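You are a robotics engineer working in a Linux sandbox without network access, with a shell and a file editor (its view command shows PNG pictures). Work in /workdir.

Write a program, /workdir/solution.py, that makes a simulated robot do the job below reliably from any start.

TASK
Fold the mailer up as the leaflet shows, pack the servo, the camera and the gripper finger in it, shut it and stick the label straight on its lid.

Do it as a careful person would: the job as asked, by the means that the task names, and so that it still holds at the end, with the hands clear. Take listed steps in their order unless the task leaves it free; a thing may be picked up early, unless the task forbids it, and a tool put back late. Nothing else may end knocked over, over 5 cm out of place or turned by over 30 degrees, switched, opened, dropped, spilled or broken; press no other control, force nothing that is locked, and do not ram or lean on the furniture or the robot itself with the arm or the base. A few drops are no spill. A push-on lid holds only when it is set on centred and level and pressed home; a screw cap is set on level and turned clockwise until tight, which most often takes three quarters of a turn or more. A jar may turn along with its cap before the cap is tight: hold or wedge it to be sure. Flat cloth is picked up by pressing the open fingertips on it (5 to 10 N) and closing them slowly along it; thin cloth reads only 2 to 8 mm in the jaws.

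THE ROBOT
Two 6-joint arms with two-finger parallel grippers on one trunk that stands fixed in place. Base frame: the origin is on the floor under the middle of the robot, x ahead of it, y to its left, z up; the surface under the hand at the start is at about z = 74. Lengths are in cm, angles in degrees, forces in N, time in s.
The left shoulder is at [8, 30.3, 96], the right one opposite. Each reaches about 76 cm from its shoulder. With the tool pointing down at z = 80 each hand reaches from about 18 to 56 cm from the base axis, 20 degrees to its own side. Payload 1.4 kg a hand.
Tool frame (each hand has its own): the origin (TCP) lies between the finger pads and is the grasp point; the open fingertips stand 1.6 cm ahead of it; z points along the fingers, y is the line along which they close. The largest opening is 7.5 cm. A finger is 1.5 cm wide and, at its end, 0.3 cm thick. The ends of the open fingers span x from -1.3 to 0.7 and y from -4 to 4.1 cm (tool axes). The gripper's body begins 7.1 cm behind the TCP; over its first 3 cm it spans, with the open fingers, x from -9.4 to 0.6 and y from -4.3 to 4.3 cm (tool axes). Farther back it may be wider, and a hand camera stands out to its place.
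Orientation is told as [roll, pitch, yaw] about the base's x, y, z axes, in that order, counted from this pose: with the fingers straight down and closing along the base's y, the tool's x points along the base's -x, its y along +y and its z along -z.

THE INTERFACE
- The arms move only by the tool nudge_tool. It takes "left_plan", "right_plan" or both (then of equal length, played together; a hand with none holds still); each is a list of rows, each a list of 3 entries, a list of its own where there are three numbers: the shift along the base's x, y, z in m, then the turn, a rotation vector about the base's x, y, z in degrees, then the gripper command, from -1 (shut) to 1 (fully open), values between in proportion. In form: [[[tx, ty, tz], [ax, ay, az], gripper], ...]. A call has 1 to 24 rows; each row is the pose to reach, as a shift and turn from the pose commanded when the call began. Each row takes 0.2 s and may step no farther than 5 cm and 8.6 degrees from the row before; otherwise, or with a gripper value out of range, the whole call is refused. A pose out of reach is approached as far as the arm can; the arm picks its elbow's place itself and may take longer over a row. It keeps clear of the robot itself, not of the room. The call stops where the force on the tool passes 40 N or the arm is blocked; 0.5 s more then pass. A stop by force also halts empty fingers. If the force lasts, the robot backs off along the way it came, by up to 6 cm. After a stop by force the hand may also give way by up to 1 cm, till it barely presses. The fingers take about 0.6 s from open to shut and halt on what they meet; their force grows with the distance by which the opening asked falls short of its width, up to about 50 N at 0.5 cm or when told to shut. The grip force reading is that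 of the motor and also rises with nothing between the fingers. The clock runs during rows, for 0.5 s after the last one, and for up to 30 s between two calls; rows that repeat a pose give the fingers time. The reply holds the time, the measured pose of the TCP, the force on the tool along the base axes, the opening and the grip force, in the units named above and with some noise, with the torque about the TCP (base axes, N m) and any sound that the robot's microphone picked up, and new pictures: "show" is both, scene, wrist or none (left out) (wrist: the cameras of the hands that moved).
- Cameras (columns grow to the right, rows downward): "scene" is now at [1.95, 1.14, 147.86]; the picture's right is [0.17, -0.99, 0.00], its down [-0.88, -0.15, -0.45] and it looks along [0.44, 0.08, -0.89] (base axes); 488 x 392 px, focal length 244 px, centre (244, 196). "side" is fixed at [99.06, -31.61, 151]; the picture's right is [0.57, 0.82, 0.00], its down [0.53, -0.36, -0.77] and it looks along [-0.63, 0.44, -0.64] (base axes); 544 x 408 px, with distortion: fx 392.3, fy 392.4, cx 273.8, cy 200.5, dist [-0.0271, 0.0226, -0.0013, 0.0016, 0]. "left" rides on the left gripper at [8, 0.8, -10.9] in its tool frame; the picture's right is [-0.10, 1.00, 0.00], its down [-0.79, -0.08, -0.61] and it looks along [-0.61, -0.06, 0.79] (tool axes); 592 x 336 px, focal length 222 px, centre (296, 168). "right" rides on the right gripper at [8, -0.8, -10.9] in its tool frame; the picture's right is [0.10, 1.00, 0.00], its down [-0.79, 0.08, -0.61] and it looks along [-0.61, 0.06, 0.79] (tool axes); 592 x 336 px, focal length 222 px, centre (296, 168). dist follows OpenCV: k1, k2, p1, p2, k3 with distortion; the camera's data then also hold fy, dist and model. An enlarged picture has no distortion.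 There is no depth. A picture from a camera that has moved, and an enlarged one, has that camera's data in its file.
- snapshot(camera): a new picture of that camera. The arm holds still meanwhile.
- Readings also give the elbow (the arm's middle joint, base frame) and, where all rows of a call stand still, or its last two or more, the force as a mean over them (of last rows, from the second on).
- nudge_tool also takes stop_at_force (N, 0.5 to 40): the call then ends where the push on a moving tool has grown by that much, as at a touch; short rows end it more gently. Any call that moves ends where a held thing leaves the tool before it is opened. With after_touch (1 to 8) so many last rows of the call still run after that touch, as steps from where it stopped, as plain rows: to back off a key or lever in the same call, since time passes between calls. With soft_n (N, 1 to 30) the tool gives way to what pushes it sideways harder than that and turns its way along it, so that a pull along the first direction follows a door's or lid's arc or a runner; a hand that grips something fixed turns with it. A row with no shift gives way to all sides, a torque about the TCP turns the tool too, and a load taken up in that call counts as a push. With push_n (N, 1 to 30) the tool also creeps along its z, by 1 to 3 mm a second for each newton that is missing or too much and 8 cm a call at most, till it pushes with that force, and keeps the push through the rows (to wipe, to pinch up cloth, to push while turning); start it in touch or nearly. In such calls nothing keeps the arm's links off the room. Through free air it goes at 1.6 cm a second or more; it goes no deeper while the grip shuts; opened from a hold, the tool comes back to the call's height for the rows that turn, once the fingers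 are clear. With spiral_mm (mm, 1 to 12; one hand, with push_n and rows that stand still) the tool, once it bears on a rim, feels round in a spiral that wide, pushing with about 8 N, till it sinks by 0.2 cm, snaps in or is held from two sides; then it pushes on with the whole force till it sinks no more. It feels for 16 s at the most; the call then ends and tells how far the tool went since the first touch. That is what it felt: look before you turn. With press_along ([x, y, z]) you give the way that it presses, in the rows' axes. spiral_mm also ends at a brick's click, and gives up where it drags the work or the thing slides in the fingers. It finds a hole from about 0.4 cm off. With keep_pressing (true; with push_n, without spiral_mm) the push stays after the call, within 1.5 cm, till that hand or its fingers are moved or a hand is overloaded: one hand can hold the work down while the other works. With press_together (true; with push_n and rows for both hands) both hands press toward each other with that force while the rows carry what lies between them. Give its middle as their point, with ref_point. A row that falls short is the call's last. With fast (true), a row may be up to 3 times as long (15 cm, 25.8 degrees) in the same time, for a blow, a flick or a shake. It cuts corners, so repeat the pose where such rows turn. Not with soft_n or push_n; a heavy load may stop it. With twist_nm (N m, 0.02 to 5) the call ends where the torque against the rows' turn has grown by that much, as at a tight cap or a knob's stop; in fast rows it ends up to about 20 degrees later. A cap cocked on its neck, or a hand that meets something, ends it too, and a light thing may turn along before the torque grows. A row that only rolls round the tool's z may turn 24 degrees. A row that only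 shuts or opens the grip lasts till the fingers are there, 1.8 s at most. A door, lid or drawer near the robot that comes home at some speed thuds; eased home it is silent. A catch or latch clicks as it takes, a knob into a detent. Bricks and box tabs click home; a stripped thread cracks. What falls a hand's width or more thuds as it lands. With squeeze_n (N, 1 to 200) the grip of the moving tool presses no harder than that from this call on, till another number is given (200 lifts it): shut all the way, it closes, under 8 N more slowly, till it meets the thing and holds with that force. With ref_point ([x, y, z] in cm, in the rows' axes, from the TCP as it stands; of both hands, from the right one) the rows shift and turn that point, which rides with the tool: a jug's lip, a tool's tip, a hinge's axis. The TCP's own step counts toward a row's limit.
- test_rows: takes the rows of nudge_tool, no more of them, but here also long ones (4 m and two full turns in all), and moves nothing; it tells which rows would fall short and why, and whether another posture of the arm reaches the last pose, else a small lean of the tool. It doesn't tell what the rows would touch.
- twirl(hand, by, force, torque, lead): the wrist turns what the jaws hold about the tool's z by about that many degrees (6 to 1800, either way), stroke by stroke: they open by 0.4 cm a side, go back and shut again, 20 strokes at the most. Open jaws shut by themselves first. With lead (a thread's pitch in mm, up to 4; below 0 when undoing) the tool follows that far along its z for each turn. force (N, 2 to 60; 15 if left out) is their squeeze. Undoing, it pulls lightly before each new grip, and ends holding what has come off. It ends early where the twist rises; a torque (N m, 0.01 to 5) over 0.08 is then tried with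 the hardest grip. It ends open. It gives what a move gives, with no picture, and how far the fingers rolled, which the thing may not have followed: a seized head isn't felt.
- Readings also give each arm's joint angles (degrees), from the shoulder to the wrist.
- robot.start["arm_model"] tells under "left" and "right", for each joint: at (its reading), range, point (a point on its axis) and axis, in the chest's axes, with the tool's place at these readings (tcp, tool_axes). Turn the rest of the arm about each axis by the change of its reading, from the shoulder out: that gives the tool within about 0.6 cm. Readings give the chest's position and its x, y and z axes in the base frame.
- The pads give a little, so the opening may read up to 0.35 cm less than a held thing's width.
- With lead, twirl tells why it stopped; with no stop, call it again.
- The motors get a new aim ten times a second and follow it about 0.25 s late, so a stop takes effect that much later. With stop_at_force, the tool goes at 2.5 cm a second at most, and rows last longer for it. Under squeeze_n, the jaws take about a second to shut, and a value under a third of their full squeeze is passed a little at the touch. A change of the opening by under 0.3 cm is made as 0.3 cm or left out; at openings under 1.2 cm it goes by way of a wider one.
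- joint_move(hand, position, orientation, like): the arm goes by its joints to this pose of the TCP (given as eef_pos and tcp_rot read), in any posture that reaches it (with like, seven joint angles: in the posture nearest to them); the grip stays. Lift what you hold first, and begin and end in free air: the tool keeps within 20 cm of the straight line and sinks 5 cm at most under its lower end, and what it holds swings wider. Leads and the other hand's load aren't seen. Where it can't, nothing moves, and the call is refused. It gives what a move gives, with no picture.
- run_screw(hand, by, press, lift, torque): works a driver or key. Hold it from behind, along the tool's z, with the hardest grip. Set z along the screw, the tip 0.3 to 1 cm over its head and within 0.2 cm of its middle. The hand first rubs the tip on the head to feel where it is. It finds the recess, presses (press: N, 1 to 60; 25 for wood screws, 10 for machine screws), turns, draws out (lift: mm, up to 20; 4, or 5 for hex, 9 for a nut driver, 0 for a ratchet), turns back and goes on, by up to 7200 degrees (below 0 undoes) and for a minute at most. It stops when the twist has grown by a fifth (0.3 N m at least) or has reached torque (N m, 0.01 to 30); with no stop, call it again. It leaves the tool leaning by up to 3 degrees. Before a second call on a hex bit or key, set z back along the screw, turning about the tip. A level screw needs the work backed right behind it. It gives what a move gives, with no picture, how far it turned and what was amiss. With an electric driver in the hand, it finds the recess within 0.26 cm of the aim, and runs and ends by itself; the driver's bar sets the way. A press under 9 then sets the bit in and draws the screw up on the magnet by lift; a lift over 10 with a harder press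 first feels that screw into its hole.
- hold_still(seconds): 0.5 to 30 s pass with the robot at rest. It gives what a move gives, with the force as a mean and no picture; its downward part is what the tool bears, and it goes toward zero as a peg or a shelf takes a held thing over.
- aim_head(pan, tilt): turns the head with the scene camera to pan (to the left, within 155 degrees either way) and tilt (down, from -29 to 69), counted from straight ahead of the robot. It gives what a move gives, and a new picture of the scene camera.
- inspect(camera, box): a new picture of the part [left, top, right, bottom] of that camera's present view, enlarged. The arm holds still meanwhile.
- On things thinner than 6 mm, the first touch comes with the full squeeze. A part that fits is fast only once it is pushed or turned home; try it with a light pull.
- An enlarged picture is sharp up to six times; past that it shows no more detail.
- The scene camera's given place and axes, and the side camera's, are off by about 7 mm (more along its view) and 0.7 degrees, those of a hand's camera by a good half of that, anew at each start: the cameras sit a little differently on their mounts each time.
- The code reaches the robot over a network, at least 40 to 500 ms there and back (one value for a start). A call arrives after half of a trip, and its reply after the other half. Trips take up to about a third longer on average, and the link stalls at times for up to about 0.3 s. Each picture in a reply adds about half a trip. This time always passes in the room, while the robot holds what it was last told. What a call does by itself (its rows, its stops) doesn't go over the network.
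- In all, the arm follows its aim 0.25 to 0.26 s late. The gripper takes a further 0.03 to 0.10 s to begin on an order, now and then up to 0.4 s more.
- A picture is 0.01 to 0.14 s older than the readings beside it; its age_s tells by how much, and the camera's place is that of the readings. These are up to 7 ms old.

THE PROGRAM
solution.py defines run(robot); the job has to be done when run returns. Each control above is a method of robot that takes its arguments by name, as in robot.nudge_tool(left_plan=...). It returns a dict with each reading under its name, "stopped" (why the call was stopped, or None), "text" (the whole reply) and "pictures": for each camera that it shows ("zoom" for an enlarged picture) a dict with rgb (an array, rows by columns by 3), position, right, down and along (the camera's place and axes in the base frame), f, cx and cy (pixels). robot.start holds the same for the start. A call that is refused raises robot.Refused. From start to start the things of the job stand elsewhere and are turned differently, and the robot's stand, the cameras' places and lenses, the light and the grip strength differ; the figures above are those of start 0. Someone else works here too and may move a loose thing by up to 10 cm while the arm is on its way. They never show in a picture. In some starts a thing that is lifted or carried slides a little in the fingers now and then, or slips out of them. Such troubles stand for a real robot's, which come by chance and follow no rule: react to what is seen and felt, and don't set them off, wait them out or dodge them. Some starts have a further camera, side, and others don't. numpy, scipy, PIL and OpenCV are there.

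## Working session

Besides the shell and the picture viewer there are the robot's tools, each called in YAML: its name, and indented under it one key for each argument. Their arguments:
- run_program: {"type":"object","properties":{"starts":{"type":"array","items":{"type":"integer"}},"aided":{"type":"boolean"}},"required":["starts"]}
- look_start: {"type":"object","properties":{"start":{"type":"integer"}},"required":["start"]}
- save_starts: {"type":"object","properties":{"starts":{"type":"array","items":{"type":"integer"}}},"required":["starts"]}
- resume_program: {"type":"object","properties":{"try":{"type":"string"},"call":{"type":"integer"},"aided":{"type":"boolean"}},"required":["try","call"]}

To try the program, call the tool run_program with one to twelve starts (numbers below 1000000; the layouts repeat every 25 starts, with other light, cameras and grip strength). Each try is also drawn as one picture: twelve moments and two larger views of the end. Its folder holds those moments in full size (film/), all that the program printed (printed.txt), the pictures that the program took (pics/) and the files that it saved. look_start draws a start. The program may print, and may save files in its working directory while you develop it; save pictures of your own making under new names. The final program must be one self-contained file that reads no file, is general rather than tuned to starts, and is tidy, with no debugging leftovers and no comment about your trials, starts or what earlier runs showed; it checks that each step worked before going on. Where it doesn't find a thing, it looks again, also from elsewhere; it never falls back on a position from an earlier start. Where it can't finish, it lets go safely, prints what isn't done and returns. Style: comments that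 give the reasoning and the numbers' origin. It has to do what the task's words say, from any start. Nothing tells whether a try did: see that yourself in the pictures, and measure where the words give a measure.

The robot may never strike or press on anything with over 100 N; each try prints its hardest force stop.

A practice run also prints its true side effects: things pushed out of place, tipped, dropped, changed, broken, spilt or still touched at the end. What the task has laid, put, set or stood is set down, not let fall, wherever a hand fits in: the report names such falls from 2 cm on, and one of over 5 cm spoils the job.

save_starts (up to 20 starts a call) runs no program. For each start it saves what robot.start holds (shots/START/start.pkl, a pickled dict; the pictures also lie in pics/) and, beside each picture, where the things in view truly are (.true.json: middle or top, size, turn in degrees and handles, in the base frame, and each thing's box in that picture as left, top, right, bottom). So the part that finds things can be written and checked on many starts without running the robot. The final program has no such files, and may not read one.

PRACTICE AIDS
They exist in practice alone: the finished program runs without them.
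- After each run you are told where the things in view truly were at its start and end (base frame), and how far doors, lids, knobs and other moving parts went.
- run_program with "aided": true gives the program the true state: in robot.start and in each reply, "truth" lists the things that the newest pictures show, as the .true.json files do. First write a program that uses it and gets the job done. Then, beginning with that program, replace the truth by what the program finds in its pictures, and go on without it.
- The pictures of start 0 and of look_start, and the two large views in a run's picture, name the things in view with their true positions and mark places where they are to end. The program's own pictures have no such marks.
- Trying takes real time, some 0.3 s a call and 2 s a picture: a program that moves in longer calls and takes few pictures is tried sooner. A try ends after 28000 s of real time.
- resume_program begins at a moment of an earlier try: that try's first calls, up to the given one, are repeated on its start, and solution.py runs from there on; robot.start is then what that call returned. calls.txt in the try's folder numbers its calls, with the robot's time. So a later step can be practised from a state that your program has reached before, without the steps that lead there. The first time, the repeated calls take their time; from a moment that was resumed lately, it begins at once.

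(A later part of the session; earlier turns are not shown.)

```bash
cd /workdir/src; cat p3.py p4.py
```

```text
# ---------------------------------------------------------------- looking and keeping clear

ROOM = Chart((0, -80), (100, 80), 0.5)
AHEAD = flat(39, 0, -90)     # the mailer's frame when it lies straight before the robot
PLATE = 15.5                 # the robot's own base plate reaches this far ahead, and this high


def hand_points(gap):
    """Points on a hand's fingers, body, camera and wrist, in the tool's frame."""
    points = [(x, s * (gap / 2 + np.interp(z, [-7.1, 1.6], [1.8, 0.3])), z)
              for s in (-1, 1) for z in np.arange(1.6, -7.1, -1)
              for x in np.linspace(np.interp(z, [-4.5, -3.4, 1.6], [-9.4, -5, -0.6]), 0.65, 5)]
    points += itertools.product(np.linspace(-9.4, 0.6, 5), (-4.3, 0, 4.3), (-7.1, -10.1))
    points += itertools.product((6.3, 10.3), (-2.9, 2.9), (-10.5, -14.5))
    points += itertools.product((-7.9, -0.9), (-3.5, 3.5), (-15, -20))
    return np.array(points)


def footprint(frame, outlines, margin=0):
    """The cells of ROOM under outlines that are given in `frame`."""
    image = np.zeros(ROOM.shape, np.uint8)
    for outline in outlines:
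        paint(image, ROOM.pixel(apply(frame, raised(outline, 0))))
    return grown(image, round(margin / ROOM.cell)) > 0


class Bench:
    """The robot at its table: where things are, and where a hand may go."""

    def __init__(self, robot):
        self.arms = Arms(robot)
        self.mount = {camera: np.eye(4) for camera in HANDS + ('scene',)}
        self.overview = None             # the scene camera's last whole picture
        self.M, self.folds = None, {}    # the mailer's frame and how far its creases are bent
        self.spares = {}                 # the frames of the spares
        self.label = None                # the label's frame on its feeder
        self.edge = None                 # x of the table's front edge
        self.fixtures = np.zeros(ROOM.shape)

    def at(self, *arguments, **more):
        return aim(self.M, *arguments, **more)

    def go(self, **paths):
        return self.arms.go(**paths)

    def both(self, make, waypoints, **how):
        waypoints = list(waypoints)
        return self.go(**{h: [make(h, *w) for w in waypoints] for h in HANDS}, **how)

    def park(self, *hands, gap=0):
        """Out of the scene camera's sight of the table."""
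        self.go(**{h: aim(AHEAD, [SIDE[h] * 38, -14, 26], lean(h, 0, 8, 10), gap) for h in hands or HANDS},
                step=4.5, swing=8)

    def view(self, camera, picture):
        view = View(picture)
        view.T = view.given @ self.mount[camera]
        if camera in HANDS:
            view.T = self.arms.correction(camera) @ view.T
        return view

    def snap(self, camera):
        return self.view(camera, self.arms.call('snapshot', camera=camera)['pictures'][camera])

    def turn_head(self, pan, tilt):
        self.overview = self.view('scene', self.arms.call('aim_head', pan=pan, tilt=tilt)['pictures']['scene'])

    def zoom(self, points, margin):
        """An enlarged picture of the scene camera with `margin` cm around these points."""
        view, points = self.overview, np.atleast_2d(points)
        pixels = view.project(points, view.given @ self.mount['scene'])
        size = np.array(view.red.shape[::-1])
        spare = margin * view.f / norm(points.mean(0) - view.T[:3, 3])
        low, high = pixels.min(0) - spare, pixels.max(0) + spare
        span = size * np.clip(((high - low) / size).max(), 1 / 6, 1)
        corner = np.clip((low + high - span) / 2, 0, size - span)
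        box_in_view = np.r_[corner, corner + span].astype(int).tolist()
        return self.view('scene', self.arms.call('inspect', camera='scene', box=box_in_view)['pictures']['zoom'])

    def mailer_view(self):
        return self.zoom(carried(folded(self.M, self.folds), EDGE_PANEL, EDGE_POINT), 7)

    def look(self, loose=None):
        """Measures the mailer's place and the creases in `loose` (name: lowest, highest angle).

        Tells whether the mailer lies elsewhere than was thought.
        """
        loose = loose or {}
        view = self.mailer_view()
        seeds = [self.M]
        for reach in (13, 30):
            score, rough = spot_mailer(view, self.M, self.folds, range(-32, 33, 4), reach)
            if score > 0.5 and max(np.divide(apart(rough, self.M), (1.2, 5))) > 1:
                seeds.append(rough)
            fits = [fit_mailer(view, M, likeliest_folds(view, M, self.folds, loose), loose) for M in seeds]
            M, folds, count = max(fits, key=lambda fit: fit[2])
            if count >= 30:
                moved = max(np.divide(apart(M, self.M), (0.7, 3))) > 1
                self.M, self.folds = M, folds
                return moved
            view = self.snap('scene')
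        raise Failed('the mailer is not where it was')

    def approach(self, make, loose=None, **how):
        """Goes to the hovering aims that `make` gives, and follows if the mailer was moved meanwhile."""
        for _ in range(3):
            self.go(**make(), **how)
            if not self.look(loose):
                return

    def find_blank(self):
        """Looks for the flat blank, turning the head if it is not in plain sight."""
        for pan, tilt in ((0, 62), (-20, 58), (20, 58)):
            self.turn_head(pan, tilt)
            score, self.M = spot_mailer(self.overview, flat(45, 0, 0), {}, range(0, 360, 4), 35)
            if score > 1:
                view = self.mailer_view()
                self.M, _, count = fit_mailer(view, self.M, {}, reaches=(16, 8, 4, 2.5))
                if count >= 40:
                    return view
        raise Failed('the mailer is not to be seen')

    def calibrate(self, station=None, touches=()):
        """Learns where hands and cameras truly are from pictures of the flat blank, taken around `station`."""
        # Five poses near those of the work that differ in every joint: u, v, z, out, near, roll.
        poses = ((20, -6, 16, 0, 0, 25), (18, 0, 13, 14, 0, 90), (23, 6, 19, -8, 15, 105),
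                 (15, -3, 14, 25, 28, 35), (23, 0, 20, -8, 0, 60))
        self.park(gap=7.5)
        self.find_blank()
        if station is None:
            # The hands keep to the blank's side of the table, but clear of the leaflet and the feeder.
            station = flat(39, np.clip(self.M[1, 3], -4, 4), -90)
        shots = []
        for u, v, z, *attitude in poses:
            reply = self.go(**{h: aim(station, [SIDE[h] * u, v, z], lean(h, *attitude), 7.5) for h in HANDS},
                            step=4.5, swing=8, hold=1, options=dict(show='wrist'))
            shots += [(h, self.arms.angles(h), self.arms.read(h), self.arms.gap(h), View(reply['pictures'][h]))
                      for h in HANDS]
        before = self.M
        self.park()
        scene = self.find_blank()
        if max(np.divide(apart(before, self.M), (0.4, 1.5))) > 1:
            raise Failed('the mailer was moved while the cameras measured it')
        chains, mount, M, counts = fit_robot(self.arms.model, scene, shots, touches, self.M)
        if min(sum(counts[1::2]), sum(counts[2::2])) < 150:
            raise Failed('the hands\' cameras do not agree on the mailer\'s outline')
        self.arms.chain, self.mount, self.M = chains, mount, flat(*place(M))
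        self.overview.T = self.overview.given @ mount['scene']
        for h in HANDS:
            self.arms.aim[h] = Aim(self.arms.true(h), 0)

    def find_spare(self, name, around=None):
        """Looks for a spare with the scene camera, then with the left hand's from several places."""
        areas = [(around - 14, around + 14)] if around is not None else []
        areas += [(vec(16, y - 32), vec(68, y + 32)) for y in (31, -10)]
        found = []
        for low, high in areas:
            found.append(spot_spare(self.zoom(raised([low, high], TABLE), 0), name, low, high))
            if found[-1][0] > SURE:
                break
        guess = place(max(found, key=lambda f: f[0])[1])
        for x, y in ((max(guess[0] + 3, 25), guess[1]), (42, 40), (40, 15), (30, -5)):
            above = aim(flat(x, y, -90), [0, 0, 25], lean('left', 0, -8), 0)
            if max(score for score, _ in found) <= SURE and self.reaches('left', above):
                self.go(left=above, step=4.5, swing=8)
                found.append(spot_spare(self.snap('left'), name, (16, y - 25), (68, y + 25)))
        score, frame = max(found, key=lambda f: f[0])
        if score < LIKELY:
            raise Failed(f'the {name} is not to be seen')
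        self.spares[name] = frame

    def find_label(self):
        for attempt in range(3):
            score, frame = spot_label(self.snap('scene'), (15, -70), (80, 20))
            if score > 1.3:
                self.label, share = fit_label(self.zoom(frame[:3, 3], 10), frame, 0.003)
                if share > 0.5:
                    return
            self.park('right')
            self.turn_head(-12 * (attempt + 1), 62)
        raise Failed('the label is not to be seen')

    def survey(self):
        """Finds the spares, the label, the table's front edge and all that stands fixed on it."""
        view = self.overview
        colour = view.from_above(ROOM)
        table = cv2.morphologyEx(colour['table'].astype(np.uint8), cv2.MORPH_OPEN, np.ones((5, 5)))
        self.edge = np.percentile([row.argmax() for row in table if row.any()], 30) * ROOM.cell
        other = ~colour['table'] & ~footprint(self.M, OUTLINES, 1.5)
        for name in SPARES:
            self.find_spare(name)
            other &= ~footprint(self.spares[name], [disc(0, 0, 6.5)])
        self.find_label()
        feeder = np.vstack([apply(self.label, raised(FEEDER, z)) for z in (0, TABLE - LABEL_LEVEL)])
        hidden = view.on_level(view.project(feeder), TABLE)[:, :2].astype(np.float32)
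        other &= ~footprint(np.eye(4), [cv2.convexHull(hidden)[:, 0]], 2.5)
        self.raise_fixtures(cv2.morphologyEx(other.astype(np.uint8), cv2.MORPH_OPEN, np.ones((7, 7))))

    def raise_fixtures(self, solid):
        """Takes all that is not table to rise from its near edge as the leaflet does, by 1.35 in 1."""
        for i in range(1, ROOM.shape[1]):
            self.fixtures[:, i] = solid[:, i] * (self.fixtures[:, i - 1] + 1.35 * ROOM.cell)
        self.fixtures[:, :int((self.edge + 2) / ROOM.cell)] = 0
        self.fixtures[:, :int(PLATE / ROOM.cell)] = PLATE

    def heights(self, margin, spares=SPARES, mailer=True, slack=0):
        """How high things stand over each cell of ROOM: each widened by `margin`, the fixtures lowered by `slack`."""
        heights = np.maximum(self.fixtures - slack, (LABEL_LEVEL - TABLE) * footprint(self.label, [FEEDER, LABEL]))
        for name in spares:
            heights = np.maximum(heights, SPARE_HEIGHT * footprint(self.spares[name], SPARES[name]['outline']))
        for T, outline in zip(folded(self.M, self.folds), OUTLINES) if mailer else ():
            top = apply(T, raised(outline, 0))[:, 2].max() - TABLE
            if top > 1:
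                heights = np.maximum(heights, top * footprint(T, [outline]))
        return grown(heights, round(margin / ROOM.cell))

    def from_shoulder(self, hand, point):
        return point[:2] - self.arms.chain[hand].point[0, :2]

    def reaches(self, hand, goal):
        """Whether the arm gets there from its usual posture with 6 degrees left in each joint."""
        chain = self.arms.chain[hand]
        start = aim(AHEAD, [SIDE[hand] * 22, 0, 10], lean(hand, 0, 10), 0).T
        q = chain.at
        for share in (0, 0.35, 0.7, 1):
            q, reached = chain.solve(between(start, goal.T, share), q, 25 if share == 1 else 5)
        return reached and np.abs(q[:, None] - chain.range).min() > 6

    def fits(self, hand, goals, heights):
        """Whether the hand is clear of all things at these aims, and reaches them."""
        for goal in goals:
            points = apply(goal.T, hand_points(goal.gap))
            under = ROOM.at(heights, points)
            if (points[:, 2] - TABLE < np.where(under > 0, under + 0.3, -0.3)).any():
                return False
        return all(self.reaches(hand, goal) for goal in goals)


# ---------------------------------------------------------------- handling the spares

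# Where each spare is packed: its u, and the ways to hold it as (turned about, lean, v of the
# fingertips). With these leans the wide side of the fingers just passes the back wall and
# their straight side the front wall, and each spare stays 2 cm clear of the tuck flap's way.
BERTHS = {'servo': (-4.8, [(0, 22, -1.2), (180, 29, -0.1), (0, 29, -0.2), (0, 16, -2), (180, 36, 1.4)]),
          'camera': (0.6, [(about_face, n, v) for n, v in ((22, -1.2), (29, -0.2), (16, -2)) for about_face in (0, 180)]),
          'gripper finger': (5.2, [(0, 20, -1.6), (0, 15, -2), (180, 39, 2.2)])}
OVER_WALL = 11       # the walls are 7.1 high, and a spare that tips in the fingers hangs 3.5 lower
GRIP_LEVEL = 0.45    # of the fingertips over what the spare lies on


def grip_frame(name, frame, about_face):
    """A frame at the place to grip a spare, with v along its length."""
    return frame @ flat(*SPARES[name]['grips'][about_face // 180], about_face - 90, 0)


def over(frame, near, gap, z=0, v=0, push=0):
    """The left hand z above the grip at `frame`."""
    return aim(frame, [0, v, GRIP_LEVEL + z], lean('left', 0, near), gap, [0, 0, -push])


class Carrier(Bench):
    """Takes up spares with the left hand and sets them down."""

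    held = None    # the spare in the left hand: its name, where it was gripped and the hand's lean

    def grips(self, name, frame, ways, slack=0):
        """Those of the ways (turned about, lean, ...) in which the hand gets at a spare at `frame`."""
        heights = self.heights(0.5, set(self.spares) - {name}, slack=slack)
        gap = SPARES[name]['width'] + 3.2
        for way in ways:
            G = grip_frame(name, frame, way[0])
            if self.fits('left', [over(G, way[1], gap), over(G, way[1], gap, 7)], heights):
                yield way

    def packing_grip(self, name, frame):
        return next(self.grips(name, frame, BERTHS[name][1]), None)

    def take(self, name, way, wary=True):
        """Grips a spare and lifts it 3.5 cm; False if it lies elsewhere than was thought."""
        about_face, near = way[:2]
        width = SPARES[name]['width']

        def hover(z, gap=width + 3.2):
            return over(grip_frame(name, self.spares[name], about_face), near, gap, z)

        def still_there():
            was = self.spares[name]
            score, seen = spot_spare(self.snap('left'), name, was[:2, 3] - 9, was[:2, 3] + 9)
            if score > SURE and apart(seen, was)[0] < 2:
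                # The hand's own camera tells the place better, the scene camera the direction.
                self.spares[name] = flat(*place(seen)[:2], place(was)[2])
            return not wary or score > 1.5 and apart(seen, was)[0] < 2

        self.go(left=[hover(13), hover(7)], step=4.5, swing=8, hold=1)
        if still_there():
            self.go(left=hover(2.8), hold=1)
            if still_there():
                self.go(left=hover(0), step=1, trim=0.8)
                self.go(left=hover(0, 0), hold=5, trim=0.3, options=dict(squeeze_n=30))
                if 1.2 < self.arms.gap('left') < width + 1:
                    self.held = name, grip_frame(name, self.spares[name], about_face), near
                    self.carry(hover(3.5, 0), step=1.5)
                    return True
                self.go(left=hover(0), hold=2, options=dict(squeeze_n=200))
        self.go(left=hover(13))
        self.park('left')
        before = self.spares[name]
        self.find_spare(name, before[:2, 3])
        return wary and apart(before, self.spares[name])[0] < 1 and self.take(name, way, wary=False)

    def carry(self, path, **how):
        self.go(left=path, carrying=True, **how)
        if self.arms.gap('left') < 1.2:
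            raise Dropped(f'the {self.held[0]} slipped out')

    def set_down(self, G, near):
        """Lowers what is held till it bears on the ground, lets go and rises."""
        self.carry(over(G, near, 0, 1.5), step=2)
        self.carry(over(G, near, 0, 0, push=3), step=0.5, trim=0.8, hold=1)
        gap = self.arms.gap('left') + 1.1
        self.go(left=over(G, near, gap), hold=2, trim=0.01, options=dict(squeeze_n=200))
        self.held = None
        self.go(left=over(G, near, gap, 3), step=1.5)
        return gap

    def put_back(self):
        """Returns a spare that is still in the hand to where it was taken."""
        if self.held and self.arms.gap('left') > 1.2:
            _, G, near = self.held
            now = self.arms.aim['left']
            level = max(3.5, OVER_WALL * (norm(now.T[:2, 3] - self.M[:2, 3]) < 15))
            self.carry([now.but(max(0, TABLE + 2 + level - now.T[2, 3]) * Z), over(G, near, 0, level)])
            self.set_down(G, near)
        self.held = None

    def set_aside(self, name, keep_out):
        """Moves a spare to the nearest free place outside `keep_out` where it can be taken for packing."""
        taken = (self.heights(1.5, set(self.spares) - {name}) > 0) | keep_out | footprint(self.M, OUTLINES, 2)
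        others = [frame[:3, 3] for other, frame in self.spares.items() if other != name]
        # Beyond y = 22 the hand stays clear of the wings of the upright lid.
        spots = [flat(x, y, yaw) for x in np.arange(max(self.edge + 6, 29), 60, 2) for y in range(22, 62, 2)
                 for yaw in (0, 30, -30) if min(norm(vec(x, y, TABLE) - p) for p in others) > 8]
        spots = [F for F in spots if not (taken & footprint(F, SPARES[name]['outline'], 0.5)).any()]
        spots.sort(key=lambda F: apart(F, self.spares[name])[0] + 0.2 * abs(place(F)[2]) + 0.5 * abs(F[0, 3] - 42))
        ways = [(about_face, near) for near in (20, 8, -5, 33, -17, -27, 41) for about_face in (0, 180)]
        # Where a spare lies hard by the leaflet, the fingers may brush that.
        for way in itertools.chain(*(self.grips(name, self.spares[name], ways, slack) for slack in (0, 2, 4))):
            for spot in spots[:60]:
                spot = spot @ flat(0, 0, way[0], 0)
                if any(self.grips(name, spot, [way])) and self.packing_grip(name, spot):
                    if self.take(name, way):
                        G = grip_frame(name, spot, way[0])
                        self.carry(over(G, way[1], 0, 3.5), swing=8)
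                        gap = self.set_down(G, way[1])
                        self.spares[name] = spot
                        self.go(left=over(G, way[1], gap, 12), step=4.5)
                    return
        raise Failed(f'there is no way to move the {name} aside')


# ---------------------------------------------------------------- laying the blank straight

HUB = vec(0, 4.5, 0)    # the blank needs the least room when it turns about this point


class Dragger(Carrier):
    """Slides the flat blank under two pressing fingertips to where both hands can fold it."""

    work = fold_place = None

    def choose_work_place(self):
        """Straight before the robot, as far aside as the feeder and the leaflet demand.

        The finger that lifts the front wall needs 16 cm of table before the floor's middle;
        once that wall is up, 9.2 cm do. The hands reach 31 cm to each side.
        """
        blocked = self.heights(0.5, (), mailer=False) > 0

        def best(x):
            # The farther away the blank lies, the more the left hand, which holds it, needs it on its side.
            liked = np.clip(self.M[1, 3], -2 + 0.8 * max(0, x - 40), 2 + 0.4 * max(0, x - 40))

            def cost(W):
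                room = footprint(W, OUTLINES + [box(-31, 31, -2, 10), box(-27.5, 27.5, -14, 10)])
                return (room & blocked)[:, int(self.edge / ROOM.cell):].sum() + abs(W[1, 3] - liked)

            return min((flat(x, y, -90) for y in range(-4, 12)), key=cost)

        self.work, self.fold_place = best(max(40, self.edge + 16)), best(max(38.5, self.edge + 9.2))

    def route(self):
        """Frames from the blank to the work place, by the detour that passes things best."""
        blocked = self.heights(1.5, (), mailer=False) > 0
        spares = [footprint(frame, SPARES[name]['outline'], 1.5) for name, frame in self.spares.items()]
        start, end = apply(self.M, HUB), apply(self.work, HUB)
        twist = wrap(place(self.work)[2] - place(self.M)[2])
        routes = []
        for angle in (twist, twist - 360 * np.sign(twist)) if abs(twist) > 110 else (twist,):
            for detour in itertools.product(range(-9, 10, 3), range(-15, 16, 3), [0]):
                count = int(max(abs(angle) / 5, (norm(end - start) + 2 * norm(detour)) / 2, 2))
                frames = []
                for share in np.linspace(0, 1, count + 1):
                    hub = start + share * (end - start) + np.array(detour) * min(1, 4 * share, 4 - 4 * share)
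                    frames.append(flat(*hub[:2], place(self.M)[2] + share * angle) @ pose(-HUB))
                points = np.vstack([apply(F, EDGE_POINT[::2]) for F in frames[1:]])
                hubs = np.array([apply(F, HUB)[0] for F in frames])
                # The hub must stay well on the table and within the hands' reach.
                stray = np.clip(self.edge + 12 - hubs, 0, None).max() + np.clip(hubs - 54, 0, None).max()
                cost = (3 * ROOM.at(blocked, points).sum() + 12 * sum(ROOM.at(s, points).any() for s in spares)
                        + 20 * stray + 1.5 * norm(detour) + abs(angle) / 6)
                routes.append((cost, frames))
        return min(routes, key=lambda route: route[0])[1]

    def pressing(self, hand, frame, point, z=0, push=(0, 0, 0)):
        """Shut fingertips on a point of the blank, leaning toward the shoulder as the distance asks."""
        spot = apply(frame, point)
        away = self.from_shoulder(hand, spot)
        radial = flat(*spot[:2], heading(away) - 90)
        tilt = np.clip(12 + 2.4 * (norm(away) - 46), 12, 39)
        return aim(radial, [0, 0, CARD + z], lean(hand, 0, tilt), 0, radial[:3, :3].T @ push)

    def holds(self, frames, heights):
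        """Two points on the card, far apart, that the hands can follow through these frames."""
        middle = frames[len(frames) // 2]
        card = grown((~footprint(middle, OUTLINES, 0.5)).astype(np.uint8), 4) == 0
        hub = apply(middle, HUB)
        options = itertools.product((0, 4, 8), (13, 11, 9.5), (0, 20, -20, 40, -40))
        for pull, half, slant in sorted(options, key=lambda o: o[0] - 2 * o[1] + abs(o[2]) / 8):
            centre = hub + pull * unit(vec(36, 0, TABLE) - hub + 1e-3 * U)
            spots = {h: centre + SIDE[h] * half * vec(sin(slant), -cos(slant), 0) for h in HANDS}
            points = {h: apply(inv(middle), spot) for h, spot in spots.items()}
            goals = {h: [self.pressing(h, F, points[h]) for F in (frames[0], middle, frames[-1])] for h in HANDS}
            gaps = [cdist(apply(a.T, hand_points(0)), apply(b.T, hand_points(0))).min() for a, b in zip(*goals.values())]
            if (all(ROOM.at(card, spot) for spot in spots.values()) and min(gaps) > 4
                    and all(goal.T[0, 3] > self.edge + 2 for h in HANDS for goal in goals[h])
                    and all(self.fits(h, goals[h], heights) for h in HANDS)):
                return points
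        return None

    def stroke(self, route):
        """Drags the blank along the route, by up to 70 degrees."""
        heights = self.heights(1, mailer=False)
        count = max(i for i in range(len(route)) if abs(wrap(place(route[1])[2] - place(route[0])[2])) * i <= 70)
        while (points := self.holds(route[:count + 1], heights)) is None:
            count = int(count * 0.7)
            if not count:
                raise Failed('the hands find no hold on the blank')
        self.go(**{h: [self.pressing(h, self.M, points[h], z) for z in (13, 3)] for h in HANDS}, step=4.5, swing=8)
        before = self.M
        if not (self.look() and apart(before, self.M)[0] > 2):
            # 4 N on each finger grip the card; its drag on the table is about 0.6 of that.
            self.go(**{h: self.pressing(h, route[0], points[h], 0, -4 * Z) for h in HANDS}, step=0.8)
            paths = {h: [self.pressing(h, F, p, 0, 2.4 * unit(apply(F, p) - apply(last, p) + 1e-6) - 4 * Z)
                         for last, F in zip(route, route[1:count + 1])] for h, p in points.items()}
            self.go(**paths, step=2.4, ramp=5, hold=1)
            self.M = route[count]
        self.go(**{h: [self.pressing(h, self.M, points[h], z) for z in (0.3, 11)] for h in HANDS}, step=4, ramp=5)

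    def lay_straight(self):
        self.choose_work_place()
        zone = np.any([footprint(F, OUTLINES + [box(-29, 29, -2, 4)], 1.5) for F in (self.work, self.fold_place)], 0)
        for _ in range(14):
            # What is left then is made up when both hands hold the blank by its inner walls.
            there = max(np.divide(apart(self.M, self.work), (3, 8))) < 1
            route = [self.M] if there else self.route()
            swept = np.any([zone] + [footprint(F, OUTLINES, 1) for F in route], 0)
            in_way = [n for n, F in self.spares.items() if (footprint(F, SPARES[n]['outline']) & swept).any()]
            if in_way:
                self.set_aside(max(in_way, key=lambda n: self.spares[n][1, 3]), swept)
            elif there:
                return
            else:
                self.stroke(route)
                self.look()
        raise Failed('the blank does not come to the work place')

    def calibrate_in_place(self):
        """Measures anew where the work is done; touching the blank tells the hands' height best."""
        def finger(hand, u, v, z, push=0):
            return self.at([SIDE[hand] * u, v, CARD + z], lean(hand, 8), 0, [0, 0, -push])

        touches = []
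        self.approach(lambda: {h: finger(h, 21, 0, 12) for h in HANDS}, step=4.5, swing=8)
        for spot in ((21, 0), (12.5, 1), (12, -7.5)):
            self.both(finger, [(*spot, 3), (*spot, 1.3)], step=4)
            self.both(finger, [(*spot, 0), (*spot, 0, 5)], step=0.5, hold=1)
            touches += [(h, self.arms.angles(h), self.arms.read(h)) for h in HANDS]
            self.both(finger, [(*spot, 0.3), (*spot, 3)], ramp=5)
        self.both(finger, [(16, -6, 13)], step=4.5)
        self.calibrate(self.work, touches)
```

```bash
cd /workdir/src; cat p6.py; cat harness.py; cat ctx.sh
```

```text
# ---------------------------------------------------------------- packing, shutting, labelling

TRIES = 3           # for each step
LID_TOP = 6.9       # of the shut lid
# The right arm's postures, as joint angles, with its fingers level and with them pointing down.
WRIST_LEVEL, WRIST_DOWN = (10, 10, 140, -50, 12, 105), (20, 27, 99, 30, 70, -61)
LABEL_U = 2.5       # where the leaflet shows the label on the lid, its long side from front to back


def on_lid(lid, back=0, lift=0):
    """A point `back` from the lid's front crease and `lift` over it, with the lid that far down from upright."""
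    return vec(0, 6.15, 6.95) + (11.94 - back) * vec(0, -sin(lid), cos(lid)) + lift * vec(0, cos(lid), sin(lid))


def on_flap(lid, bend, radius):
    return on_lid(lid) + radius * vec(0, -sin(lid + bend), cos(lid + bend))


class Job(Folder):
    """Packs the box, shuts it and labels it."""

    label_in_hand = False

    def in_box(self, frame):
        return np.all(np.abs(apply(inv(self.M), frame[:3, 3])[:2]) < (9, 6))

    def pack(self, name):
        u = BERTHS[name][0]
        for _ in range(5):
            self.centre_box()
            self.find_spare(name, self.spares[name][:2, 3])
            if self.in_box(self.spares[name]):
                return
            way = self.packing_grip(name, self.spares[name])
            if way is None:
                self.set_aside(name, footprint(self.M, [box(-20, 20, -14, 14)]))
            elif self.take(name, way):
                break
        else:
            raise Failed(f'the {name} could not be taken')
        _, near, v = way

        def berth(side=u):
            return self.M @ flat(side, v, 0, CARD)

        # High up, the hand keeps away from the lid as far as the spare's front end allows.
        held = inv(grip_frame(name, np.eye(4), way[0]))
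        front_end = v + min(apply(held, raised(outline, 0))[:, 1].min() for outline in SPARES[name]['outline'])
        offset = max(-2.5, -5 - front_end)
        # Low over the table for as long as can be; then over the side wall and in.
        # The way there leads round the lid's wing, from which even the hand's camera is clear at u = -31.
        now = self.arms.aim['left']
        side, back, _ = apply(inv(self.M), now.T[:3, 3])
        around = [now.but(min(0, -31 - side) * self.M[:3, 0])] if back > -4 else []
        self.carry(around + [over(berth(u), near, 0, 3.5, -2) for u in (-26, -17)], swing=8)
        self.look()
        self.carry([over(berth(-16), near, 0, OVER_WALL, -2.5), over(berth(0.8 * u), near, 0, OVER_WALL, offset)])
        if self.look():
            self.carry(over(berth(0.8 * u), near, 0, OVER_WALL, offset))
        self.carry(over(berth(), near, 0, 3, 0.25 * offset), step=2.5)
        self.check_follows('left', most=1.2)
        gap = self.set_down(berth(), near)
        self.spares[name] = berth() @ held
        self.go(left=[over(berth(0.8 * u), near, gap, 9, -2.5), over(berth(-15), near, gap, 12, -4)])

    def check_packed(self):
        """All three must lie inside; one that is seen elsewhere on the table is packed again."""
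        self.centre_box()
        view = self.zoom(self.M[:3, 3] + 2 * Z, 15)
        for name in SPARES:
            score, frame = spot_spare(view, name, self.M[:2, 3] - 11, self.M[:2, 3] + 11)
            if score < LIKELY or not self.in_box(frame):
                self.pack(name)

    def wing(self, hand, bend, gap, back=0, push=0, lid=0, out=42):
        s = SIDE[hand]
        frame = self.M @ about(vec(0, 6.15, 6.95), U, lid)
        point = s * (8.72 + 4.4 * cos(bend)), 6.15 - 4.4 * sin(bend), 15.1
        return aim(frame, point, turn(Z, -s * bend) @ lean(hand, out, 0, 90), gap, tip=TCP).but(back=back, push=-push * Z)

    def bend_wings(self):
        """Both hands turn the wings in, and by them lower the lid till they enter the box."""
        self.go(**{h: self.at([SIDE[h] * 21, 2, 22], lean(h, 35, 0, 70), 3.5) for h in HANDS}, step=4.5, swing=8)
        self.approach(lambda: {h: self.wing(h, 0, 3.5, 7) for h in HANDS})
        self.both(self.wing, [(0, 3.5)])
        self.both(self.wing, [(0, 0)], hold=2)
        for hand in HANDS:
            self.check_grip(hand)
        self.both(self.wing, [(bend, 0, 0, 1) for bend in (20, 35, 55, 70, 82, 94)], step=1.5)
        self.folds.update(each('wing', 90))
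        self.both(self.wing, [(94, 0, 0, 2.5, lid) for lid in (5, 10, 15, 20, 25, 30, 34, 38)], step=1.5)
        self.folds['lid'] = 38
        self.check_follows(*HANDS)

    def backstop(self, push=0, off=0, z=4.8, u=1):
        """The left hand behind the back wall, which keeps the box from sliding away."""
        return self.at([u, 6.75 + off, z], lean('left', 54, -14, 90), 0, [0, -push, 0])

    def get_behind(self):
        if apart(self.arms.aim['left'].T, self.backstop().T)[0] > 2:
            self.go(left=[self.at([-16, 8, 12], lean('left', 38, -3, 80), 0), self.backstop(0, 2.2, 8, -3), self.backstop(0, 1.5)])
        self.go(left=self.backstop(0, 0.1), step=1)

    def bend_flap(self):
        """The right hand takes the tuck flap from the side and bends it down; the left lets go of its wing."""
        def flap(lid, bend, gap, back=0, push=(0, 0)):
            along = vec(0, -sin(lid + bend), cos(lid + bend))
            dip = np.interp(lid + bend, [38, 65, 100], [4.5, 3, 1.5])
            R = turn(Z, -1.5 * back) @ tool(vec(-cos(dip), 0, -sin(dip)), along)
            return self.at(on_flap(lid, bend, 3.6) + (8.3 + back) * U, R, gap, [0, push[0], -push[1]], TCP)

        def let_go(hand):
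            self.go(**{hand: self.wing(hand, 90, 1.5, lid=38)}, hold=1)
            self.go(**{hand: self.wing(hand, 90, 1.5, 3.3, lid=38, out=34)})

        self.go(right=self.wing('right', 91, 0, lid=38), left=self.wing('left', 93, 0, push=5, lid=38))
        let_go('right')
        self.go(right=self.at([16, -7, 15], lean('right', 25, 50, 20), 3))
        self.go(right=self.arms.by_joints('right', flap(38, 0, 3, 6), WRIST_LEVEL))
        self.go(right=flap(38, 0, 3))
        self.pinch('right', flap(38, 0, 0))
        self.go(right=flap(38, 0, 0, push=(0, 1)), left=self.wing('left', 91, 0, lid=38))
        let_go('left')
        self.go(left=self.at([-16, -7, 14], lean('left', 25, 45, 25), 3))
        self.get_behind()
        for lid, bend, push in ((40, 22, 2), (42, 50, 2), (42, 75, 2), (42, 104, 2), (40, 75, 1), (38, 52, 0)):
            self.go(right=flap(lid, bend, 0, push=(push, push / 2)), left=self.backstop(0.8 * push),
                    step=1.5, hold=1, trim=0.6)
        self.check_grip('right')
        self.go(right=flap(37, 49, 2.5), left=self.backstop(0, 0.3), hold=2)
        self.go(right=flap(37, 49, 2.5, 8))
        self.folds.update(lid=35, flap=46)

    def look_at_lid(self):
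        """The lid stands edge on to the scene camera, so the right hand looks from the side.

        Tells whether the flap's tip is behind the front wall.
        """
        self.go(right=self.arms.by_joints('right', self.at([21, -4, 19], lean('right', 14, 12, 90), 7.5), WRIST_DOWN))
        self.look()
        self.folds = likeliest_folds(self.snap('right'), self.M, self.folds, {'lid': (24, 90), 'flap': (12, 126)})
        tip = on_flap(self.folds['lid'], self.folds['flap'], 6.16)
        return tip[1] > -7 and tip[2] < 8

    def tuck_flap(self):
        """One finger on the flap and one on the lid steer the flap behind the front wall."""
        def astride(lid, bend, radius=4.3, lift=0, push=(0, 0), more=0):
            lower = on_flap(lid, bend, radius) + (0.14 + more) * vec(0, cos(lid + bend), sin(lid + bend))
            span = on_lid(lid, 2.6, 0.14 + lift + more) - lower
            gap, near = min(7.5, norm(span)), max(12, heading(span[1:]))
            return self.at(lower + vec(1, gap / 2 * cos(near), gap / 2 * sin(near)), lean('right', 12, near, 90),
                           gap, [0, push[0], -push[1]])

        for _ in range(3):
            if self.look_at_lid():
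                return
            lid, bend = self.folds['lid'], self.folds['flap']
            if lid > 58:
                raise Failed('the flap lies outside the front wall')
            self.get_behind()
            self.go(right=astride(lid, bend, lift=2).but(back=5))
            self.go(right=astride(lid, bend, lift=2).but(back=1), trim=0.6)
            for low, flap, *more in ((38, 50, 4.3, 2, (0, 0.5)), (41, 65, 4.3, 1.5, (0.5, 1.5)),
                                     (44, 80, 4.3, 0.8, (1.5, 2.5)), (46, 95, 4.3, 0.3, (2.5, 2.5)),
                                     (48, 108, 4.3, 0, (3, 2.5)), (51, 118, 4.3, 0, (2.5, 2.5)), (58, 118, 4.2, 0, (2, 3)),
                                     (64, 116, 3.9, 0, (2, 3)), (70, 112, 3.3, 0, (2, 3))):
                self.go(right=astride(max(low, lid), flap, *more), left=self.backstop(0.6 * more[2][0]),
                        step=0.7, hold=1, trim=0.6)
            self.go(right=astride(70, 112, 3.3, more=0.8), left=self.backstop(0, 0.5), hold=2)
            self.go(right=astride(70, 112, 3.3, more=1.5).but(back=5, shift=6 * Z))
            self.folds.update(lid=64, flap=108)
        raise Failed('the flap does not go behind the front wall')

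    def press_lid(self):
        def finger(lid, push, lift=0):
            return self.at(on_lid(lid, 2, 0) + vec(1, 0, 0.2 + lift), lean('right', 20, 10, 90), 0, [0, 0, -push])

        lid = self.folds['lid']
        self.get_behind()
        self.go(right=[finger(lid, 0, 6), finger(lid, 0, 1)], left=self.backstop(0, 0.5))
        self.go(right=[finger(max(lid, low), push) for low, push in ((72, 2), (80, 4), (88, 6), (90, 15))], step=0.7, hold=2)
        self.folds.update(lid=90, flap=90)
        shut = self.arms.miss('right')[2] < 0.4
        self.go(right=[finger(90, 0), finger(90, 0, 6)], left=[self.backstop(0, 1), self.backstop(0, 1.5, 10, -5)], ramp=5)
        self.go(left=self.at([-19, -4, 17], lean('left', 20, 20, 70), 2), step=4.5)
        if not (self.look_at_lid() and shut and self.folds['lid'] > 83):
            raise Failed('the lid is not shut')
        self.folds.update(lid=90, flap=90)

    def take_label(self):
        """The lower finger lifts the label's free end; then the fingers shut on it and peel it off."""
        def low(v, z, gap):
            return aim(self.label, vec(0, v, z) + gap / 2 * vec(0, cos(33), sin(33)), lean('right', 0, 33, 90), gap)

        if self.label_in_hand:
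            return
        for _ in range(3):
            self.find_label()
            self.go(right=[low(-6, 11, 4), low(-6.5, 4, 4)], step=4.5, swing=8, hold=1)
            # The hand's own camera tells where the label lies to the fingers, also in height.
            seen, share = fit_label(self.snap('right'), self.label, 0.03)
            if share > 0.4:
                break
            self.go(right=low(-6, 11, 4))
            self.park('right')
        else:
            raise Failed('the hand\'s camera does not see the label')
        self.label = seen
        self.go(right=low(-5.4, -1.2, 4))
        self.go(right=low(-5.2, -1.2, 4), trim=0.8)
        self.go(right=low(-3.6, -1.2, 4), step=0.5, trim=0.6)
        self.go(right=[low(-3.3, -0.5, 4), low(-2.85, 0, 4)], step=0.3, trim=0.6)
        self.go(right=[low(-2.8, -0.2, gap) for gap in (3.3, 2.6, 2, 1.4, 0.8, 0)], hold=2, trim=0.3)
        self.go(right=[low(v, z, 0) for v, z in ((-2.2, 1.5), (-1.3, 3), (-0.3, 4.5), (0.5, 6))], step=0.5)
        self.label_in_hand = True
        self.go(right=low(0.5, 10, 0), step=1.5)

    def stick_label(self):
        """Lays the label's far end on the lid, pins it there with the left hand, lets go and dabs it down."""
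        def holding(v, z, gap=0):
            return aim(self.M @ pose([LABEL_U, 0, LID_TOP]) @ amend, vec(0, v, z) + gap / 2 * vec(0, cos(68), sin(68)),
                       lean('right', 0, 68, 90), gap)

        def dab(v, z, push=0, u=LABEL_U):
            return self.at([u, v, LID_TOP + z], lean('left', 30, -5, 90), 0, [0, 0, -push])

        amend = np.eye(4)
        self.go(right=self.at([18, -3, 18], lean('right', 0, 45, 90), 0))
        self.look()
        self.approach(lambda: dict(right=holding(-1.8, 6), left=dab(5, 7, u=-11)))
        for _ in range(3):
            self.go(right=holding(-1.8, 4.6), trim=0.8, hold=1)
            # The label may lie askew in the fingers. It hangs by 29 degrees, its middle 2.4 from the fingertips.
            straight = self.M @ pose([LABEL_U, -1.8, LID_TOP + 4.6], turn(U, -29)) @ pose([0, 2.4, 0])
            seen, share = spot_held_label(self.zoom(straight[:3, 3], 10), straight)
            if share < 0.3:
                self.label_in_hand = False
                raise Failed('the label is not in the hand')
            u, _, yaw = place(inv(self.M) @ seen)
            if abs(u - LABEL_U) < 0.5 and abs(yaw) < 1.5:
                break
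            amend = flat(0, 0, -yaw, 0) @ pose([LABEL_U - u, 0, 0]) @ amend
        for v, z in ((-1.75, 2.4), (-2.05, 1.3), (-2.15, 0.6)):
            self.go(right=holding(v, z), step=0.4, trim=0.6)
        self.go(left=[dab(5, 7, u=-5), dab(3, 3), dab(3, 0.5)], step=2)
        self.go(left=dab(3, 0, 4), step=0.3, hold=1)
        self.label_in_hand = False
        self.go(right=holding(-2.15, 0.6, 1), hold=2)
        self.go(right=holding(-5.5, 0.9, 1), step=0.5)
        self.go(right=self.at([12, -7, 13], lean('right', 0, 50, 90), 1), step=2)
        # Wiping would drag the box along.
        last = 3
        for v in (0.5, -1.5, -3.2):
            self.go(left=[dab(last, 1), dab(v, 1), dab(v, 0, 6)], step=1, ramp=3, hold=1)
            last = v
        self.go(left=[dab(last, 0), dab(last, 5), dab(0, 9, u=-15)])
        self.park()
        frame, share = fit_label(self.zoom(apply(self.M, [0, 0, LID_TOP]), 13), self.M @ pose([LABEL_U, 0, LID_TOP]), 0.003)
        if share < 0.4:
            raise Failed('the label is not on the lid')

    def back_off(self):
        """Takes all force off, puts back a spare that is held, and draws both hands back along their fingers."""
        for hand in HANDS:
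            self.arms.aim[hand] = Aim(self.arms.true(hand), self.arms.aim[hand].gap)
        with suppress(Failed):
            self.put_back()
        for hand in HANDS:
            now = self.arms.aim[hand]
            gap = 0 if hand == 'right' and self.label_in_hand else min(7.5, self.arms.gap(hand) + 1.2)
            with suppress(Failed):
                self.go(**{hand: now.but(gap=gap)}, hold=2, options=dict(squeeze_n=200))
        for hand in HANDS:
            now = self.arms.aim[hand]
            for way in (now.but(back=5), now.but(back=5, shift=6 * Z)) if now.T[2, 3] < TABLE + 20 else ():
                with suppress(Failed):
                    self.go(**{hand: way})
        with suppress(Failed):
            self.park()

    def steps(self):
        """What is to be done, each with the moves that do it. A step that fails is begun anew."""
        return [('measuring the blank', [self.calibrate]), ('finding the things', [self.survey]),
                ('laying the blank straight', [self.lay_straight, self.calibrate_in_place, self.lay_straight]),
                ('bending the inner walls', [self.bend_inner_walls]),
                ('raising the front wall', [self.lift_front_wall, self.raise_front_wall]),
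                *((f'folding the {h} front ear', [partial(self.fold_front_ear, h)]) for h in HANDS[::-1]),
                *((f'folding the {h} back ear', [partial(self.fold_back_ear, h)]) for h in HANDS),
                ('folding the right side', [self.raise_back_wall, partial(self.fold_side, 'right'), self.change_holder]),
                ('folding the left side', [self.hold_right_wall, partial(self.fold_side, 'left'), self.slide_box]),
                *((f'packing the {name}', [partial(self.pack, name)]) for name in SPARES),
                ('checking what is packed', [self.check_packed]),
                ('bending the wings', [self.bend_wings]), ('bending the flap', [self.bend_flap]),
                ('shutting the lid', [self.tuck_flap, self.press_lid]), ('sticking the label on', [self.take_label, self.stick_label])]


def run(robot):
    job = Job(robot)
    steps = job.steps()
    for done, (what, moves) in enumerate(steps):
        for _ in range(TRIES):
            try:
                for move in moves:
                    move()
                break
            except (Failed, robot.Refused) as trouble:
                print(f'Trouble in {what}: {trouble}.')
                with suppress(robot.Refused):
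                    job.back_off()
        else:
            print('Not done: ' + ', '.join(what for what, _ in steps[done:]) + '.')
            return
    print('The mailer is folded, packed, shut and labelled.')


# ======== development harness
import pickle,glob,os,time,traceback,sys
np.set_printoptions(legacy='1.25',suppress=True,precision=1,linewidth=250)
LOG=open('log.txt','w',buffering=1)
def log(*a): LOG.write(' '.join(map(str,a))+'\n')
SHORT={'mailer front wall':'F','mailer back wall':'B','mailer lid':'lid','mailer tuck flap':'flap'}
MINE={'front':'F','back':'B','lid':'lid','flap':'flap'}
for sd in HANDS:
    for a,m,b_ in (('front ear','front ear','fe'),('back ear','back ear','be'),('outer wall','wall','o'),('wall top','rim','t'),('inner wall','inner','i'),('lid wing','wing','w')):
        SHORT[f'mailer {sd} {a}']=MINE[f'{sd} {m}']=sd[0].upper()+b_
class Proxy:
    def __init__(s,robot,n=0): s.robot=robot; s.start=robot.start; s.Refused=robot.Refused; s.n=n; s.truth={}; s.shown={}; s.t=0; s.pics=[]; s.text=''
    def __getattr__(s,name):
        def f(**k):
            r=getattr(s.robot,name)(**k); s.n+=1; s.t=r.get('t',s.t)
            for t in r.get('truth') or []: s.truth[t['name']]=t
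            s.text=s.text*(name=='joint_move')+' '.join(l[:110] for l in r['text'].split('\n') if l and not l.startswith(('t:','left_','right_','chest','head','left joints allow','right joints allow','truth','taken','stops so')) and 'times; it has' not in l and 'Enlarged' not in l)
            for c,p in (r.get('pictures') or {}).items(): s.pics.append((s.n,c,p))
            return r
        return f
    def news(s):
        o=''
        for k,t in s.truth.items():
            if k in SHORT:
                if abs(t['now']-s.shown.get(k,0))>2.5: s.shown[k]=t['now']; o+=f" {SHORT[k]}={t['now']:.0f}"
            elif k in ('mailer','label',*SPARES):
                v=vec(*t['centre'],t['yaw']/4,t['tilt']/4)
                if np.abs(v-s.shown.get(k,0)).max()>0.35: s.shown[k]=v; o+=f" {k[:3].upper()}({v[0]:.1f},{v[1]:.1f},{v[2]-74:.1f},{t['yaw']:.0f}"+(f",t{t['tilt']})" if t['tilt'] else ')')
        return o
def caller():
    return ''
    names=[f.name for f in traceback.extract_stack() if f.name not in ('go','both','against','<lambda>','caller','look','approach','pinch','carry','dev_run','run','<module>','attempt','take_','step')]
    return names[-1][:14] if names else ''
def _go(self,**k):
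    P=self.arms.robot
    try: return Bench.go(self,**k)
    finally:
        o=''; F=self.M if self.M is not None else AHEAD
        for h in HANDS:
            if h in k:
                R=F[:3,:3].T; f=lambda v,p:','.join(f'{x:.{p}f}' for x in v)
                o+=f" {h[0]}[{f(apply(inv(F)@self.arms.true(h),self.arms.aim[h].tip),1)}] e[{f(R@self.arms.miss(h),1)}] F[{f(R@self.arms.force(h),0)}] g{self.arms.gap(h):.2f}"
                a=R@rotvec(self.arms.true(h)[:3,:3]@self.arms.aim[h].T[:3,:3].T)
                if norm(a)>3 and norm(self.arms.aim[h].push)>4: o+=f" a[{f(a,0)}]"
        log(P.n,caller(),o.replace('-0.0','0').replace('0.0','0').replace('-0,','0,').replace('-0]','0]'),P.news(),P.text)
Job.go=_go
def _look(self,loose=None):
    P=self.arms.robot; moved=Bench.look(self,loose); t=P.truth.get('mailer')
    err=place(self.M)-[*t['centre'][:2],t['yaw']] if t else np.zeros(3); err[2]=wrap(err[2])
    log(P.n,'LOOK',place(self.M),'err',err,'n',self.dbg,'moved' if moved else '',{MINE[k]:round(self.folds.get(k,0)) for k in loose or ()} or '')
    return moved
_fit=fit_mailer
def fit_mailer(*a,**k):
    r=_fit(*a,**k); Job.dbg=r[2]; return r
Job.look=_look
def print(*a):
    log('PRINT',*a); sys.stdout.write(' '.join(map(str,a))+'\n')
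for _n in ('roll_inner_wall','seat_inner_wall'):
    def _w(self,hand,_n=_n): log('---',_n,hand); return getattr(Folder,_n)(self,hand)
    setattr(Job,_n,_w)
_lal=Job.look_at_lid
def lal(self):
    r=_lal(self); log('   LID',self.folds['lid'],self.folds['flap'],r); return r
Job.look_at_lid=lal
_spot=spot_spare
def spot_spare(view,name,low,high):
    s,F=_spot(view,name,low,high); t=PROXY.truth.get(name)
    err=place(F)-[*t['centre'][:2],t['yaw']] if t else np.zeros(3); err[2]=wrap(err[2])
    log(PROXY.n,'SPOT',name,f'{s:.2f}',place(F),'err',err); return s,F
_fl=fit_label
def fit_label(view,frame,rise):
    F,s=_fl(view,frame,rise); t=PROXY.truth.get('label')
    log(PROXY.n,'LABEL',f'{s:.2f}',place(F),f'{F[2,3]:.2f}',(t['centre'],t['yaw']) if t else ''); return F,s
_fr=fit_robot
def fit_robot(models,scene,shots,touches,M):
    r=_fr(models,scene,shots,touches,M); log('TOUCH',vec(*[(r[0][h].forward(q)@inv(models[h].forward(q))@T@pose(TIP))[2,3]-74.28 for h,q,T in touches])); t=PROXY.truth.get('mailer')
    log('CAL',place(r[2]),(t['centre'],t['yaw']) if t else '',r[3],{h:models[h].at-r[0][h].at for h in HANDS}); return r
def dev_run(robot,resume=None,until=None,tries=1,shots=()):
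    """resume: (run folder, step number)"""
    global PROXY
    first=(0,0); states={}; key=lambda k:k if isinstance(k,tuple) else (k,0)
    if isinstance(resume,list):
        def off(c):
            st=pickle.load(open(f'/workdir/runs/{c[0]}/states.pkl','rb')); r=pickle.loads(st[key(c[1])][1])['arms']['reply']
            return sum(np.abs(np.subtract(r[k],robot.start[k])).sum() for k in ('left_joint angles','right_joint angles','t'))
        resume=min(resume,key=off); log('RESUME',resume,off(resume))
        if len(resume)>3: until=resume[3]
    if resume:
        states=pickle.load(open(f'/workdir/runs/{resume[0]}/states.pkl','rb')); states={key(k):v for k,v in states.items()}; first=key(resume[1]); n,blob=states[first]; states={k:v for k,v in states.items() if k<=first}
        PROXY=Proxy(robot,n); job=Job.__new__(Job); d=pickle.loads(blob); arms=Arms.__new__(Arms); arms.__dict__=d.pop('arms'); job.__dict__=d; job.arms=arms; arms.robot=PROXY
        if 'left_eef_pos' in robot.start: arms.reply=robot.start
        def rebuild(cls,dd): o=cls.__new__(cls); o.__dict__=dd; return o
        arms.model={h:rebuild(Chain,c) for h,c in arms.model.items()}; arms.chain={h:rebuild(Chain,c) for h,c in arms.chain.items()}; arms.aim={h:rebuild(Aim,c) for h,c in arms.aim.items()}
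        job.overview=job.overview and rebuild(View,job.overview)
    else: PROXY=Proxy(robot); job=Job(PROXY)
    job.dbg=0
    def keep(i):
        d=dict(job.__dict__); a=dict(job.arms.__dict__); a.pop('robot'); a['reply']={k:v for k,v in a['reply'].items() if k!='pictures'}
        for k in ('model','chain','aim'): a[k]={h:v.__dict__ for h,v in a[k].items()}
        d['arms']=a; d['overview']=job.overview and job.overview.__dict__; d.pop('dbg',0)
        states[i]=(PROXY.n,pickle.dumps(d)); pickle.dump(states,open('states.pkl','wb'))
    del job.dbg
    if resume and len(resume)>2 and resume[2]:
        log('=== special',time.strftime('%H:%M:%S'))
        try: globals()[resume[2]](job)
        except Exception as e: log(traceback.format_exc()[-700:])
        log('=== end',time.strftime('%H:%M:%S')); return
    try:
        for i,(what,moves) in enumerate(job.steps()):
            if i<first[0]: continue
            if i==until: keep((i,0)); break
            for k in range(tries):
                try:
                    for j,move in enumerate(moves):
                        if k==0 and (i,j)<first: continue
                        if (i,j) not in states or k==0: keep((i,j))
                        log(f'=== {i},{j} {what} call {PROXY.n} t {PROXY.t:.0f}',time.strftime('%H:%M:%S'))
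                        move()
                    break
                except (Failed,robot.Refused) as e:
                    log('FAILED',repr(e)); 
                    if k==tries-1: raise
                    job.back_off()
        log(f'=== end call {PROXY.n} t {PROXY.t:.0f}',time.strftime('%H:%M:%S'))
    except Exception as e:
        log(traceback.format_exc()[-700:] if not isinstance(e,Failed) else ''); print('STOP',repr(e))
    log('STATE',' '.join(f"{SHORT[k]}={t['now']:.0f}" for k,t in PROXY.truth.items() if k in SHORT))
def shot(job,cam='side',margin=13,at=(0,0,4),name=''):
    P=job.arms.robot; pic=P.robot.snapshot(camera=cam)['pictures'][cam]; P.n+=1
    if cam in ('side','scene'):
        v=View(pic); c=v.project(apply(job.M,at)); h,w=pic['rgb'].shape[:2]; r=margin*v.f/norm(apply(job.M,at)-v.T[:3,3])
        b=[c[0]-r,c[1]-r*h/w,c[0]+r,c[1]+r*h/w]; pic=P.inspect(camera=cam,box=[int(max(x,0)) for x in b])['pictures']['zoom']
    cv2.imwrite(f'z{P.n:03d}_{cam}{name}.png',(255*(pic['rgb'][:,:,::-1]/255.)**0.65).astype(np.uint8))
#!/bin/bash
# ctx.sh run pattern before after [width]
grep -m${6:-99} -E -B${3:-8} -A${4:-3} "$2" /workdir/runs/$1/log.txt | sed -E 's/ _go //; s/\(the readings are.*//; s/; the commanded.*//; s/a move ended early: //' | cut -c1-${5:-190}
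```

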